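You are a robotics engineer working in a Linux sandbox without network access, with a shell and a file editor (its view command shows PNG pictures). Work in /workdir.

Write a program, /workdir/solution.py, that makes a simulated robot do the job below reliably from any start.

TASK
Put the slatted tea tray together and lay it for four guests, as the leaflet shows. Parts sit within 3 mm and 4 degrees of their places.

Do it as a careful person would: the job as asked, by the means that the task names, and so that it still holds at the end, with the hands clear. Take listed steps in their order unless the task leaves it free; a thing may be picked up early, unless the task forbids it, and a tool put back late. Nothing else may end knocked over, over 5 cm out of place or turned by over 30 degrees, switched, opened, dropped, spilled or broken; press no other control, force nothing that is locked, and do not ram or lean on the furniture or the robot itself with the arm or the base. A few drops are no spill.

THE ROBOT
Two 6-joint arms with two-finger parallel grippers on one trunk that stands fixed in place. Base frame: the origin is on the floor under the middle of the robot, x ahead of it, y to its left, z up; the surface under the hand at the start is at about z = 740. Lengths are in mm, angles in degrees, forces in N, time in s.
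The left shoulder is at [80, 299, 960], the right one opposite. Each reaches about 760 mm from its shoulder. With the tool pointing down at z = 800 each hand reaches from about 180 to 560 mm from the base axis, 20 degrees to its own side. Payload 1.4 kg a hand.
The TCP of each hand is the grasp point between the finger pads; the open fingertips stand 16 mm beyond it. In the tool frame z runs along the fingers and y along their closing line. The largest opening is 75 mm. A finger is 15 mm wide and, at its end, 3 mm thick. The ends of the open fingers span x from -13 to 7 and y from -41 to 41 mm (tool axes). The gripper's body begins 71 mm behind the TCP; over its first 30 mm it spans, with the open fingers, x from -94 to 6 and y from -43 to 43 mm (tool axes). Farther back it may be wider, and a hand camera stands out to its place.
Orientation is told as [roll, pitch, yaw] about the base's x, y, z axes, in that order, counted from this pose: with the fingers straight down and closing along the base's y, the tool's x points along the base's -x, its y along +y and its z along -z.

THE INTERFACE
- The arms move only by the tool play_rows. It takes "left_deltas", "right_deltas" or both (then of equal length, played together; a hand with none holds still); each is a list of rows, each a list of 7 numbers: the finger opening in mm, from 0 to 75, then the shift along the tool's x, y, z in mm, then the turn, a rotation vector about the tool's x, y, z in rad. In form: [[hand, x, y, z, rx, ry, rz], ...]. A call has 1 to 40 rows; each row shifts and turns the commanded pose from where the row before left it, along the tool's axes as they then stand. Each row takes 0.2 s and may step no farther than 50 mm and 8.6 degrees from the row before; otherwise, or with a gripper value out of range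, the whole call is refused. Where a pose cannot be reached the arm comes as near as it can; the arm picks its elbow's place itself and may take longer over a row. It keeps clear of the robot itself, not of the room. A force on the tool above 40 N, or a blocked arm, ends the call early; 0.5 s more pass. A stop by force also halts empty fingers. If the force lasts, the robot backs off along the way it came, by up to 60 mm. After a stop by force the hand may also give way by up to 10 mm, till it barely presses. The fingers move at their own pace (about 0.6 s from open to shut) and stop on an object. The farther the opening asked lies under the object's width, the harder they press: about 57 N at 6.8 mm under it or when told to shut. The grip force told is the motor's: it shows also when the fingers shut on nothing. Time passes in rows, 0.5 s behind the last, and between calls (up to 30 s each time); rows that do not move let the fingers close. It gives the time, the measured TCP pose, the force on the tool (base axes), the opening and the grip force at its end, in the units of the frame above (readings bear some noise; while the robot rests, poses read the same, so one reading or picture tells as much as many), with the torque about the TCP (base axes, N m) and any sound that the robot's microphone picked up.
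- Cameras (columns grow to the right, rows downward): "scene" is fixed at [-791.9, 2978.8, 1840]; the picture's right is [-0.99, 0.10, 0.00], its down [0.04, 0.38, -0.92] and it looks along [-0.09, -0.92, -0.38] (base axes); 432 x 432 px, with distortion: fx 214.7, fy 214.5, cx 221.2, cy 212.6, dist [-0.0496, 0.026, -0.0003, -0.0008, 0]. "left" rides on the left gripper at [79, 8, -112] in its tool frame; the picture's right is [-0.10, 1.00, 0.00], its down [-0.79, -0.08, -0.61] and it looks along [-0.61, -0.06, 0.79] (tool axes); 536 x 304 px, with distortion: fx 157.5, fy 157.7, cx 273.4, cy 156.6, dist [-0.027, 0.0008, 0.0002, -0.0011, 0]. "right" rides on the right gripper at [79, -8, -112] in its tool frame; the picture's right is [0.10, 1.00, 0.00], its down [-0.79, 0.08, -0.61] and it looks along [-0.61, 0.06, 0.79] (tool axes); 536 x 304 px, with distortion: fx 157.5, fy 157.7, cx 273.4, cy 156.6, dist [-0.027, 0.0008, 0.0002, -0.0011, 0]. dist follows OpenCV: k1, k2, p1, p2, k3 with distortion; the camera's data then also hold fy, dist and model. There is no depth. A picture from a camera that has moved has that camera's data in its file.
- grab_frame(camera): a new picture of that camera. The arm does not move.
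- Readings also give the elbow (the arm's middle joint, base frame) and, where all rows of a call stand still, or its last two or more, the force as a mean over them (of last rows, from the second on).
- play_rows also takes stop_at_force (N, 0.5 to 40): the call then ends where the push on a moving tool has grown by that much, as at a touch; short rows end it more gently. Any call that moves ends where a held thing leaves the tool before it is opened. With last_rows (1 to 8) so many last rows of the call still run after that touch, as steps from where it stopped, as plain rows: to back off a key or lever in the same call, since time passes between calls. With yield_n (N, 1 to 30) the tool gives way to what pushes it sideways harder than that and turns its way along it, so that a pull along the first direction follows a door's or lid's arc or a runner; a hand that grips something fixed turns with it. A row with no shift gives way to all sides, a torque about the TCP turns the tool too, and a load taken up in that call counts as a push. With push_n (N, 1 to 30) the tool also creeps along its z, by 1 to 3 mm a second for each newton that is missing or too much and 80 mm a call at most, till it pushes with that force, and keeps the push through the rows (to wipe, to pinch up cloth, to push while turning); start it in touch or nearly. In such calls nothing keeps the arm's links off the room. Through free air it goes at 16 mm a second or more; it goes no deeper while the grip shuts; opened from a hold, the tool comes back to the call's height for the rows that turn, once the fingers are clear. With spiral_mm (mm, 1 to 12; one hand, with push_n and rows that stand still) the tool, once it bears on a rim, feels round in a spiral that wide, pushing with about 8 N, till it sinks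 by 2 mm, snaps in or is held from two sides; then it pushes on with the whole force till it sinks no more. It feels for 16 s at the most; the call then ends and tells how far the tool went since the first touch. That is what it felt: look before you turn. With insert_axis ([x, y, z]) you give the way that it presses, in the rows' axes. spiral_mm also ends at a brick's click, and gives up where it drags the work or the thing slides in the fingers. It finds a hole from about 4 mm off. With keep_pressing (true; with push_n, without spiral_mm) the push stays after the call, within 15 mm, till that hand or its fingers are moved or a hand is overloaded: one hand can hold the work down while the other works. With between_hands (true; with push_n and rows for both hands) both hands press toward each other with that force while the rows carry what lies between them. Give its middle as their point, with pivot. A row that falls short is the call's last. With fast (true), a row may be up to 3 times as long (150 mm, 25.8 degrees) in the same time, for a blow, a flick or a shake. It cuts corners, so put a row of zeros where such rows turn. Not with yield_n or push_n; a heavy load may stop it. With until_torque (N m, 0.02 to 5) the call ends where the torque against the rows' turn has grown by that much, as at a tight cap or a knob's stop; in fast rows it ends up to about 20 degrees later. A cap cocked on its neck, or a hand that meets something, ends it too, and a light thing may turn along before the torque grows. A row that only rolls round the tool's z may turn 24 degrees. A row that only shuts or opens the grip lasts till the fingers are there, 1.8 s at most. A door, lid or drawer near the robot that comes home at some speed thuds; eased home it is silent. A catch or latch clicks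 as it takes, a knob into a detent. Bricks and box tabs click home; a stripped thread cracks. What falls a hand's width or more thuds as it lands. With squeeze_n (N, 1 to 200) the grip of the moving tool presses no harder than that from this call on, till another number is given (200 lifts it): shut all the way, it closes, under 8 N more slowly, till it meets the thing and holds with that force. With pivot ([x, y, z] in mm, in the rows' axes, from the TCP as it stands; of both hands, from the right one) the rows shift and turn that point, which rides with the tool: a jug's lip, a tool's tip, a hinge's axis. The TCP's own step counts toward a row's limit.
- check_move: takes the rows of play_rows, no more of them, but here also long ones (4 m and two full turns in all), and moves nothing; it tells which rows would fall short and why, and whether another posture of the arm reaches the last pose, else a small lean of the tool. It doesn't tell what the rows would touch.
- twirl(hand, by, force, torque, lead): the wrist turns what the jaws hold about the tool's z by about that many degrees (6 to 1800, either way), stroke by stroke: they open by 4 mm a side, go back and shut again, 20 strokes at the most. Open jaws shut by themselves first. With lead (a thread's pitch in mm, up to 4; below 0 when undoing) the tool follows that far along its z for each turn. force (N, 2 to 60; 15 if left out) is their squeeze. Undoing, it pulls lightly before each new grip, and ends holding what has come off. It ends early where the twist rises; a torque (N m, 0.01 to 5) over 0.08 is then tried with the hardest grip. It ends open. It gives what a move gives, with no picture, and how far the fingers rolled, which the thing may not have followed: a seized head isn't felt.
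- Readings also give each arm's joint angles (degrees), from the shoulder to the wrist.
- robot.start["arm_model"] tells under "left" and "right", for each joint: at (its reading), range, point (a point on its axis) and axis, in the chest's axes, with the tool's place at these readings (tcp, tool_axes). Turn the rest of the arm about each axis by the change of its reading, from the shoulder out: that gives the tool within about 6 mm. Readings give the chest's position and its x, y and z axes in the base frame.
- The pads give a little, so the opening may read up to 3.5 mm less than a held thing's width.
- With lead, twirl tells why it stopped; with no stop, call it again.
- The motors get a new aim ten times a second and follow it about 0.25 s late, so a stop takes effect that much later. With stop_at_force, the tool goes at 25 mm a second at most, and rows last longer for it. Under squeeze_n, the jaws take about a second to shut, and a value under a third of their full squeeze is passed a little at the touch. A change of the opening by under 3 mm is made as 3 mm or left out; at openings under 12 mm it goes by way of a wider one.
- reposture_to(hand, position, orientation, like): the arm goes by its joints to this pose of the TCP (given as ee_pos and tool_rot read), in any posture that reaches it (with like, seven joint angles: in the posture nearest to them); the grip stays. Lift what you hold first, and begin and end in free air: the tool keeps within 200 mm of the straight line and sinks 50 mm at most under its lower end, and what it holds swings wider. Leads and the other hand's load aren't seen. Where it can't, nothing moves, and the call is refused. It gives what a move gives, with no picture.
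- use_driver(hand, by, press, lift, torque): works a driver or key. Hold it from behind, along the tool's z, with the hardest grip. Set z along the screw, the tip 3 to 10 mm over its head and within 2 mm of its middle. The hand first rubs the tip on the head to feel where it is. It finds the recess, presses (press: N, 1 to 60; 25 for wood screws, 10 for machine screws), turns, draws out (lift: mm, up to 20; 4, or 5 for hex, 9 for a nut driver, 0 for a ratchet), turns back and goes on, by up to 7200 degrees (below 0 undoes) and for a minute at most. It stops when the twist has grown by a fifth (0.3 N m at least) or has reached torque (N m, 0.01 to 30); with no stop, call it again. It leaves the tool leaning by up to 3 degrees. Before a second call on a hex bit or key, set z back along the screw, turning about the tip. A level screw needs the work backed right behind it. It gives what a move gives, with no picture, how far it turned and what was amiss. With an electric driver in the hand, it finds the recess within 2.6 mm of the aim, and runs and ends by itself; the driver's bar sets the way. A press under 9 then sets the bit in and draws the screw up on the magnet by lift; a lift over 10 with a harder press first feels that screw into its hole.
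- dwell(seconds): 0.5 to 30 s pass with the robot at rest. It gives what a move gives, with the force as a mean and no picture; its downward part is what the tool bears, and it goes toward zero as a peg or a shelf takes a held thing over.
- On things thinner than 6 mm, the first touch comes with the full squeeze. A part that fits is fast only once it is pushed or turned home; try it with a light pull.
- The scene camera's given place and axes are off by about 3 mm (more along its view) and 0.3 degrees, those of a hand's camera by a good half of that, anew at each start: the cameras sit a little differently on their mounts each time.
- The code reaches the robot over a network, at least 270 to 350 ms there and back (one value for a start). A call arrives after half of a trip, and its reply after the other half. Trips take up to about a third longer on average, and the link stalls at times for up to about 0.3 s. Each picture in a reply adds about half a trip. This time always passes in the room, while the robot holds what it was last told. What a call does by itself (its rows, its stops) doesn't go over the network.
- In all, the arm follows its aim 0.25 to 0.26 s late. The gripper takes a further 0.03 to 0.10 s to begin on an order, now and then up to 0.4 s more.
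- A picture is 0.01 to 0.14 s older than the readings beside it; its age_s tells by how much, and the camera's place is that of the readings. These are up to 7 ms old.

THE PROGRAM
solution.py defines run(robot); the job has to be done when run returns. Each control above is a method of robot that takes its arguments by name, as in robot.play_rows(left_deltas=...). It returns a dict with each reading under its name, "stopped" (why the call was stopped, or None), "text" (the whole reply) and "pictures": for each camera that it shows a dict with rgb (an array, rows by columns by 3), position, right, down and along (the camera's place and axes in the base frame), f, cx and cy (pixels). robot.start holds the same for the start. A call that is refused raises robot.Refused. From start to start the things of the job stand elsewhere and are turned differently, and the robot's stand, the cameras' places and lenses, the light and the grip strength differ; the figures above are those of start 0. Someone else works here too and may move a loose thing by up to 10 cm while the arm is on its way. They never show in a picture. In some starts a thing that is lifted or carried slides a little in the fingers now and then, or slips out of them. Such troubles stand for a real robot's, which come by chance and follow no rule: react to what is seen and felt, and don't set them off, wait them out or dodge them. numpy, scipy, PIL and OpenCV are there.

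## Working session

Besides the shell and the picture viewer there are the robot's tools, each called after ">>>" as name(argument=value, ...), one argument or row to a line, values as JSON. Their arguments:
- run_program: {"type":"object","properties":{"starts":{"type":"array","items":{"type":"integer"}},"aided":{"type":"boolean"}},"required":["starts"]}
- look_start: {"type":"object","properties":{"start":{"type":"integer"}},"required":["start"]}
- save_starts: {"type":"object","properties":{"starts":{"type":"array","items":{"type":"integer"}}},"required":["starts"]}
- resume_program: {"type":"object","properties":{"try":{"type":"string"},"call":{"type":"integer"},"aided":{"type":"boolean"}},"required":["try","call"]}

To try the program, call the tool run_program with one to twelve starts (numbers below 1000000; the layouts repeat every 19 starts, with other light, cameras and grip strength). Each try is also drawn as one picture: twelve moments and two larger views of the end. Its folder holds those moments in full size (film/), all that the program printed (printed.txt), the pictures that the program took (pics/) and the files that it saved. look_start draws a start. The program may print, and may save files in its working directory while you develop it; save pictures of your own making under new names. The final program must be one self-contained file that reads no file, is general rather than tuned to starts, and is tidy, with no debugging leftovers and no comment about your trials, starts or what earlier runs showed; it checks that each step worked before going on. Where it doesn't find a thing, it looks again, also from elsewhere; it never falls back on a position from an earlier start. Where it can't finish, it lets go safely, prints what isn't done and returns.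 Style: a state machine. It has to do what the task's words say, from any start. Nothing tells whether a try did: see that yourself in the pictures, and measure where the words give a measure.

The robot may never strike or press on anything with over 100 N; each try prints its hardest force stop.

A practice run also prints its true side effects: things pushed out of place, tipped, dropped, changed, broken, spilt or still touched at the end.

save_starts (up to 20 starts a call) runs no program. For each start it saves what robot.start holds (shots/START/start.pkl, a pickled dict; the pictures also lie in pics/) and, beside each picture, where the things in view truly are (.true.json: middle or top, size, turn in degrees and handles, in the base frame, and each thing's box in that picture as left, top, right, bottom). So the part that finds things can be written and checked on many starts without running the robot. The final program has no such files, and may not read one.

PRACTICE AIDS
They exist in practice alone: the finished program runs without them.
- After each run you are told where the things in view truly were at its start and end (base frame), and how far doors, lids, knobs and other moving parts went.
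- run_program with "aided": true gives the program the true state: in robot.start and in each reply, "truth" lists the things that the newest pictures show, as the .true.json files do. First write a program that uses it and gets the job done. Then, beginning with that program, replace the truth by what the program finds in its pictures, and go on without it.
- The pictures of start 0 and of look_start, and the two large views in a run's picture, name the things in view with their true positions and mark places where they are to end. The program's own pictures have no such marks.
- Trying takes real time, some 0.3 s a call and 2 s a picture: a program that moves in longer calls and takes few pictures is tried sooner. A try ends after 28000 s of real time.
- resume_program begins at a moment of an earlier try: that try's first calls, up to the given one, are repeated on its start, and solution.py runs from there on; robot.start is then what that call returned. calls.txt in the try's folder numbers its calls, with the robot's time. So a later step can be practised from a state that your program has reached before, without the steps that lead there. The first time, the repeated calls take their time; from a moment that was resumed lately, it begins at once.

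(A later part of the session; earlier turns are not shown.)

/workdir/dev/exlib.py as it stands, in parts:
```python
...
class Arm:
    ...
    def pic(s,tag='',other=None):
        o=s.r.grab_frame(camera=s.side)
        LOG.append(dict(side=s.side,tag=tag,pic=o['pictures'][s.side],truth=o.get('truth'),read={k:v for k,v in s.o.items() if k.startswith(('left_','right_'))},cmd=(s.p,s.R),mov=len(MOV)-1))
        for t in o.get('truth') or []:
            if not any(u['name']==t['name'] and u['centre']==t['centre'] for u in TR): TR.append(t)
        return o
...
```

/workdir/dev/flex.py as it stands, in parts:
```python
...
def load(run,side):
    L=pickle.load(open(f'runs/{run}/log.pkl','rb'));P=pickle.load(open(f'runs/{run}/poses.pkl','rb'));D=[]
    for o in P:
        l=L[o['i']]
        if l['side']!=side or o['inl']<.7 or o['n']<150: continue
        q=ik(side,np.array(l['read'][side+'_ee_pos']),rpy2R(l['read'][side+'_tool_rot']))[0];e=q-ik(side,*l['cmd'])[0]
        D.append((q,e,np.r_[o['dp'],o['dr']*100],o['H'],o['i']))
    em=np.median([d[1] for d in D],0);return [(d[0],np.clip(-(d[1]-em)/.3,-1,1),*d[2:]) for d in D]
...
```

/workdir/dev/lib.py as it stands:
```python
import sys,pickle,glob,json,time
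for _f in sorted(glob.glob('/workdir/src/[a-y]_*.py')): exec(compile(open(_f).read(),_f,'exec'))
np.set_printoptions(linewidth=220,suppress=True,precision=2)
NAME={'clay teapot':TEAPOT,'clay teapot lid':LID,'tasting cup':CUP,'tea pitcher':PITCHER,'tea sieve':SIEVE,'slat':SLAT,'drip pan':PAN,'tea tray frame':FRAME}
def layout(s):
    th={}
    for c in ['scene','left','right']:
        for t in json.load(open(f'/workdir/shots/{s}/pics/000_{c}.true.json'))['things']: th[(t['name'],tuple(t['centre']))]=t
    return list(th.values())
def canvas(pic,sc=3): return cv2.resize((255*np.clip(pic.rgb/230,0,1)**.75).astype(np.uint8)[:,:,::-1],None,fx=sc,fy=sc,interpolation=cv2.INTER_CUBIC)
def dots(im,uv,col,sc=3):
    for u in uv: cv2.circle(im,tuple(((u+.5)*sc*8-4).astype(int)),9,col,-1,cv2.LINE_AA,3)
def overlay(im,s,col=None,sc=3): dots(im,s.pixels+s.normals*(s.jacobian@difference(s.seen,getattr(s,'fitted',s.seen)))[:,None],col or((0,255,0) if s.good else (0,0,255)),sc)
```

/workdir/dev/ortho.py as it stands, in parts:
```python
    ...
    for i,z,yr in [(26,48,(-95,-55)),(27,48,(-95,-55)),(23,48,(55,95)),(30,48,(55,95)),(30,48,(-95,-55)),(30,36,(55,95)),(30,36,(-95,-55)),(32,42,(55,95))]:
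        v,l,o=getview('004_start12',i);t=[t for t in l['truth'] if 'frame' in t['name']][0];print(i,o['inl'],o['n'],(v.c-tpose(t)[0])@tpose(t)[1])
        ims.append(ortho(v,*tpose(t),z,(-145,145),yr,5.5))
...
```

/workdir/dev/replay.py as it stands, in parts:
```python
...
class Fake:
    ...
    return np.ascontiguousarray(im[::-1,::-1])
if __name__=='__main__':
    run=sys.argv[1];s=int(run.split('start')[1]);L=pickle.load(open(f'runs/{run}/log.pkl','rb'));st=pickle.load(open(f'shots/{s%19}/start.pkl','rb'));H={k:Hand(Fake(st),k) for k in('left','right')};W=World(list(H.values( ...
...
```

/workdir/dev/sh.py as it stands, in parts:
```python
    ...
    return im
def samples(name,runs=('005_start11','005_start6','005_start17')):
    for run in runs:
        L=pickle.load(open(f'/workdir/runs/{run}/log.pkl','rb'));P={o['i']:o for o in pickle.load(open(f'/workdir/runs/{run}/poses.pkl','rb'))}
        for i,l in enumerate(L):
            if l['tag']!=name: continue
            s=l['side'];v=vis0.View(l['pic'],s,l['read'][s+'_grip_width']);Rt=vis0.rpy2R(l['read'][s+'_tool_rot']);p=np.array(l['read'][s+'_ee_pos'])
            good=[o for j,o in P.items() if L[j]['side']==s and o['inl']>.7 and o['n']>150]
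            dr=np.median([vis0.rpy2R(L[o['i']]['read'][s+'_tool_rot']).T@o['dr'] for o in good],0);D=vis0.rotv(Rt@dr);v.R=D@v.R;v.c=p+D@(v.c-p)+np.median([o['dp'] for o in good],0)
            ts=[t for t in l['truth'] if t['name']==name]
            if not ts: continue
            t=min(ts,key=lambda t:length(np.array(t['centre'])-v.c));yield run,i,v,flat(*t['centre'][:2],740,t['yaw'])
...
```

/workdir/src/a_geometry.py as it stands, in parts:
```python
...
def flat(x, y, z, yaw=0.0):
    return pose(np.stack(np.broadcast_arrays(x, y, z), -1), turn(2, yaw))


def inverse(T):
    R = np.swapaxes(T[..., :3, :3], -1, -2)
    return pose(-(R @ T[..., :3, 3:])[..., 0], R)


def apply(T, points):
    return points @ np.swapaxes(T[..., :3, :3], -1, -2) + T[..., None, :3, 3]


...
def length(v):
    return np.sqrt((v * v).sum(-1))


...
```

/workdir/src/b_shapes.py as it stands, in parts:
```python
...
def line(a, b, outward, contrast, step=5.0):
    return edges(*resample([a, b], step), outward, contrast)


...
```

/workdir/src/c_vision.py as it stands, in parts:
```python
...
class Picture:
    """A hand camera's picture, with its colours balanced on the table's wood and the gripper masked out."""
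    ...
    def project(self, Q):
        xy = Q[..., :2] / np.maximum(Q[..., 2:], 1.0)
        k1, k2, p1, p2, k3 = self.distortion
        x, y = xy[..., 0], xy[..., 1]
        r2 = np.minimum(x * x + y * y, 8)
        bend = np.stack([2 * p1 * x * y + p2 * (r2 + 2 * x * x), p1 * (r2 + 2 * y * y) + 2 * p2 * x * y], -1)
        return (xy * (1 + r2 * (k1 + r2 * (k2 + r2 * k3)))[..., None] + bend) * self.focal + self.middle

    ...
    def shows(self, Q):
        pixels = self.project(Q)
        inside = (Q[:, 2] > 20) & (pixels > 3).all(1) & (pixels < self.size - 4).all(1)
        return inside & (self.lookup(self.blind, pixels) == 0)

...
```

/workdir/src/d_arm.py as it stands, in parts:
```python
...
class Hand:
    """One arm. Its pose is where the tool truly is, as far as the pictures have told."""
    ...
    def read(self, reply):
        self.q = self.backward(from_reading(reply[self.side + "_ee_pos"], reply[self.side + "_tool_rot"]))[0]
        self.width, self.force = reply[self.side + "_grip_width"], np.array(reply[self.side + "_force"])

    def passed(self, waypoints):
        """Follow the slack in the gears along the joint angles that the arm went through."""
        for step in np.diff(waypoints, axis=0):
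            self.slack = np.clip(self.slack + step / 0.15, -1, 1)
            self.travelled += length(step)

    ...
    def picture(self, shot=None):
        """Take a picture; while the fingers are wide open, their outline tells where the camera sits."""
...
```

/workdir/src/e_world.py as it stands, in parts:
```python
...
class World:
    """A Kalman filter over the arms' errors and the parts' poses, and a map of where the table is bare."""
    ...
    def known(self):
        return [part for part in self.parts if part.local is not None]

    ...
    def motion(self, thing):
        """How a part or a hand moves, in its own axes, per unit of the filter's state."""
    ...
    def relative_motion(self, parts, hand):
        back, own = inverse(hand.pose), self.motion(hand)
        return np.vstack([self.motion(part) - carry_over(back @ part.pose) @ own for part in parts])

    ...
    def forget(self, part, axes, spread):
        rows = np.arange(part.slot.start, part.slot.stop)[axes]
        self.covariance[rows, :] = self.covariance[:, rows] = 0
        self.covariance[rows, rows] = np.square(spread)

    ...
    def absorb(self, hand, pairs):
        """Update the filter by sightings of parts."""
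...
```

```bash
cd /workdir && python3 dev/replay.py 005_start17 40 9 12 >/dev/null
```

```text
(no output)
```

View /workdir/v/a.png

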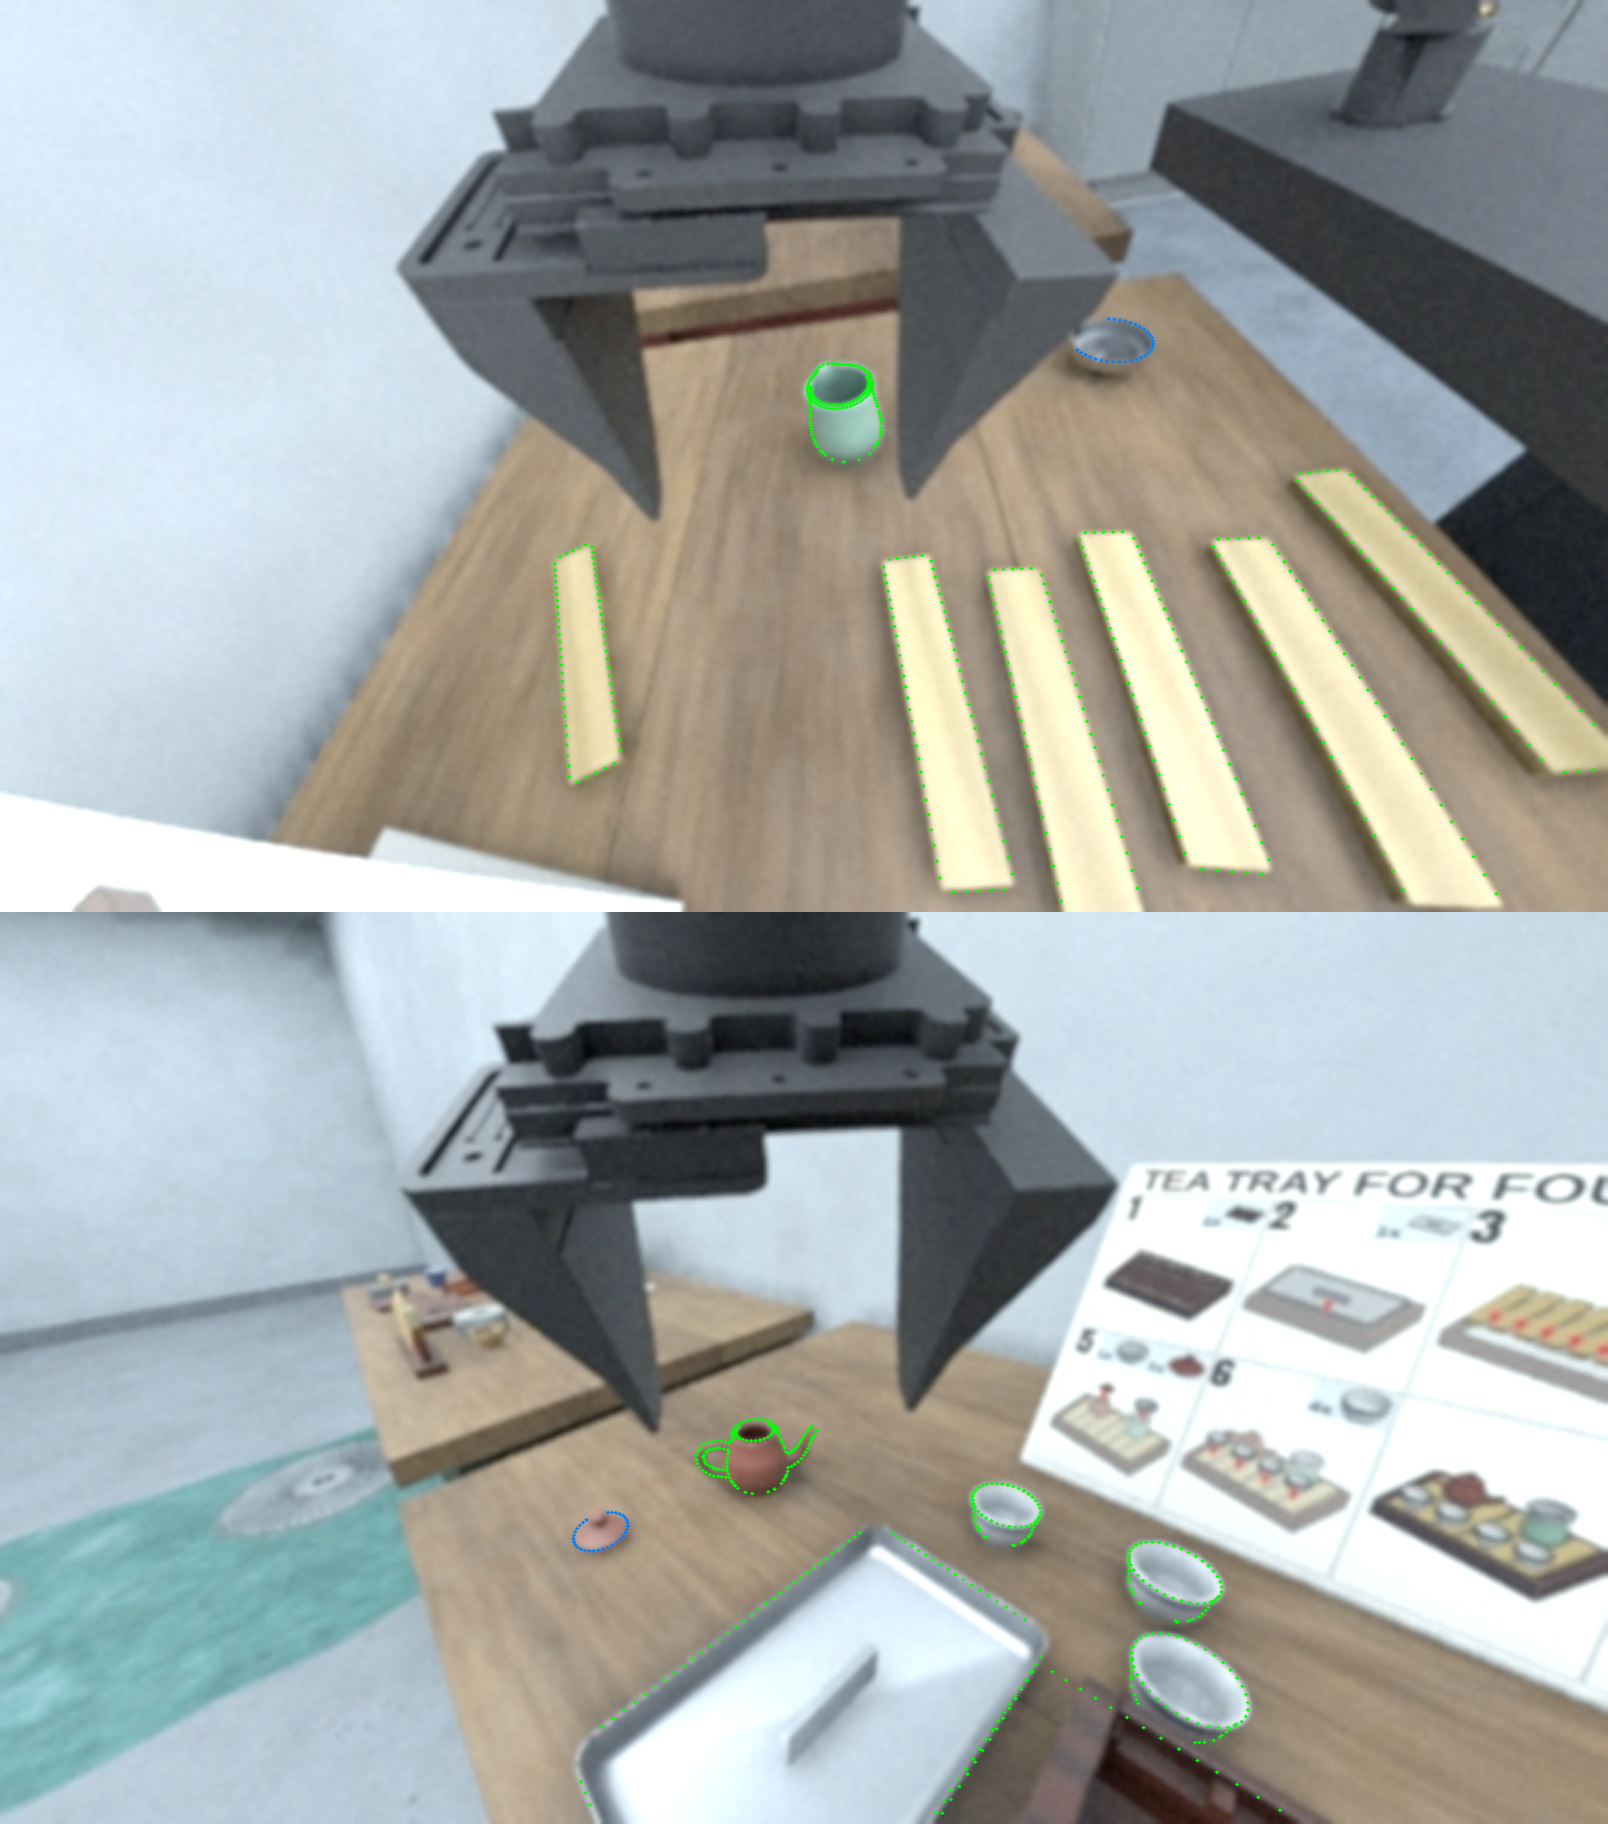

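```bash
cd /workdir && cat > dev/pin.py <<'E'
# camera poses with the parts pinned to the truth -> runs/X/cams.pkl
from replay import *
def pinned(run,skip=(FRAME,PAN)):
    s=int(run.split('start')[1]);L=pickle.load(open(f'runs/{run}/log.pkl','rb'));st=pickle.load(open(f'shots/{s%19}/start.pkl','rb'));H={k:Hand(Fake(st),k) for k in('left','right')};W=World(list(H.values()))
    W.search=lambda *a:None;truth=layout(s)
    for l in L:
        for t in l['truth']:
            if t['name'] in NAME and NAME[t['name']].count==1: truth=[u for u in truth if u['name']!=t['name']]+[t]
            elif t['name'] in NAME and not any(u['centre']==t['centre'] for u in truth): truth.append(t)
    out=[]
    for rnd in range(2):
      for t in truth:
        if t['name'] in NAME and rnd==0:
            sh=NAME[t['name']];p=[p for p in W.of(sh) if p.local is None]
            if not p: continue
            p=p[0];p.local=flat(*t['centre'][:2],740,t['yaw']);W.forget(p,np.arange(6),SEATED+([.01,.01,0,0,0,.01] if sh is FRAME else [.3,.3,0,0,0,.3] if sh.period==180 or sh is SIEVE or sh is LID else [1.5,1.5,0,0,0,2]))
      for i,l in enumerate(L):
        if l['tag'] in('grip','self','self2','leaf'): continue
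        h=H[l['side']];q=h.q;h.read(l['read']);h.passed([q,h.q]);pic=h.picture(l['pic']);W.age(h)
        back=inverse(h.camera);parts=[p for p in W.known() if p.shape not in skip and length((back@p.pose)[:3,3])<600 and (back@p.pose)[2,3]>0]
        good=[(p,s) for p,s in zip(parts,W.fit(h,pic,parts)) if s.good] if parts else []
        if good: W.absorb(h,good)
        if rnd:
            A=W.relative_motion([W.frame],h);C=W.motion(h);out.append(dict(i=i,cam=h.camera,pic=pic,n=len(good),sd=np.sqrt(np.diag(C@W.covariance@C.T)),good=[(p.shape.name,p.pose) for p,s in good],scene=[(p.shape.name,p.pose) for p in W.known()]))
    return out,W
if __name__=='__main__':
  for run in ['004_start12','005_start6','005_start11','005_start17']:
    out,W=pinned(run,() if len(sys.argv)>1 else (FRAME,PAN));pickle.dump([dict(o,pic=o['pic'].__dict__) for o in out],open(f'runs/{run}/cams.pkl','wb'));print(run,len(out),np.median([o['sd'] for o in out],0),W.hands[0].errors)
E
cat > dev/tomo.py <<'E'
from lib import *
BY={s.name:s for s in SHAPES}
def cams(runs=('004_start12','005_start6','005_start11','005_start17')):
    for run in runs:
        for o in pickle.load(open(f'/workdir/runs/{run}/cams.pkl','rb')):
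            p=Picture.__new__(Picture);p.__dict__=o['pic'];o['pic']=p;o['run']=run;yield o
def section(name,axis,ur,zr,span,S=4):
    U,Z=np.meshgrid(np.arange(*ur,1/S),np.arange(zr[1],zr[0],-1/S));acc=np.zeros(U.shape);cnt=np.zeros(U.shape)+1e-6
    for o in C:
        if o['n']<3: continue
        T=[T for n,T in o['scene'] if n==name][0];seen=inverse(o['cam'])@T;pic=o['pic']
        for sg in(-1,1):
            for t0 in np.arange(-span,span,25):
                P=np.stack([U*0+t0+12,sg*U,Z] if axis==1 else [sg*U,U*0+t0+12,Z],-1);Q=apply(seen,P.reshape(-1,3));k=Q[[0,-1,U.shape[1]-1,-U.shape[1]]]
                if not pic.shows(k).all() or length(k).mean()>300: continue
                im=0
                for d in(-9,-3,3,9): im=im+cv2.remap(pic.rgb,pic.project(Q+d*seen[:3,1-axis]).reshape(*U.shape,2).astype(np.float32),None,cv2.INTER_CUBIC)/4
                im=np.log(np.maximum(im,0)+15);im=np.dstack([im.mean(2),3*(im[...,0]-im[...,1]),2*(im[...,2]-im[...,1])]);g=np.sqrt((cv2.Sobel(im,-1,1,0)**2+cv2.Sobel(im,-1,0,1)**2).sum(2))/8*S
                acc+=np.minimum(g,.5);cnt+=1
    a=acc/cnt;a=(a-a.min())/(a.max()-a.min());im=cv2.resize(cv2.applyColorMap((a*255).astype(np.uint8),cv2.COLORMAP_INFERNO),None,fx=3,fy=3)
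    for u in range(ur[0],ur[1],5): X=(u-ur[0])*S*3;cv2.line(im,(X,0),(X,2000),(90,90,90));cv2.putText(im,str(u),(X+2,12),0,.45,(0,255,0))
    for z in range(zr[0],zr[1],5): Y=(zr[1]-z)*S*3;cv2.line(im,(0,Y),(2000,Y),(90,90,90));cv2.putText(im,str(z),(2,Y-2),0,.45,(0,255,0))
    print(name,axis,cnt.max());return im
if __name__=='__main__':
    C=list(cams())
    cv2.imwrite('v/a.png',np.hstack([section('frame',1,(60,95),(-5,55),100),section('frame',0,(110,145),(-5,55),62),section('drip pan',1,(55,75),(-5,55),87),section('drip pan',0,(105,125),(-5,55),50),section('drip pan',1,(-10,10),(-5,55),25)]))
E
python3 dev/pin.py && python3 dev/tomo.py
```

```text
004_start12 28 [0.62 0.6  0.69 0.15 0.2  0.11] [-0.49 -1.04  1.49 -2.41 -0.67  0.36  0.48  0.2   0.52 -0.06 -0.01 -0.01  0.01  0.09  0.06 -0.82 -0.83 -2.58  0.19 -0.52 -1.24  1.47 -3.31 -1.49 -0.04  0.24 -0.1 ]
005_start6 70 [0.54 0.51 0.67 0.16 0.2  0.1 ] [-0.04  0.12  0.74 -1.19 -0.54 -0.02  0.33 -0.17  0.04 -0.13 -0.02  0.01 -0.01 -0.07 -0.05 -1.05  0.21 -4.29  0.04 -0.41 -0.16 -0.58  0.12 -1.42 -0.37 -0.17 -0.1 ]
005_start11 76 [0.59 0.55 0.68 0.18 0.25 0.12] [-0.79  0.76 -0.45  0.85 -1.1   0.32  0.01  0.92  0.63 -0.16  0.    0.05  0.04 -0.05 -0.08 -1.78 -1.27 -1.35  0.1  -0.31 -1.78  0.87  1.32  1.72  0.22  0.06 -0.22]
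005_start17 70 [0.55 0.5  0.66 0.16 0.21 0.11] [ 0.43  0.73 -0.38  0.38  1.08  1.07  0.05  0.6   0.54 -0.24 -0.01  0.01 -0.01 -0.02  0.01 -2.7  -3.06 -2.    0.25 -0.17 -4.71  0.29  1.27  1.04  0.15 -0.12 -0.12]
frame 1 313.000001
frame 0 205.000001
drip pan 1 310.000001
drip pan 0 152.000001
drip pan 1 106.000001
```

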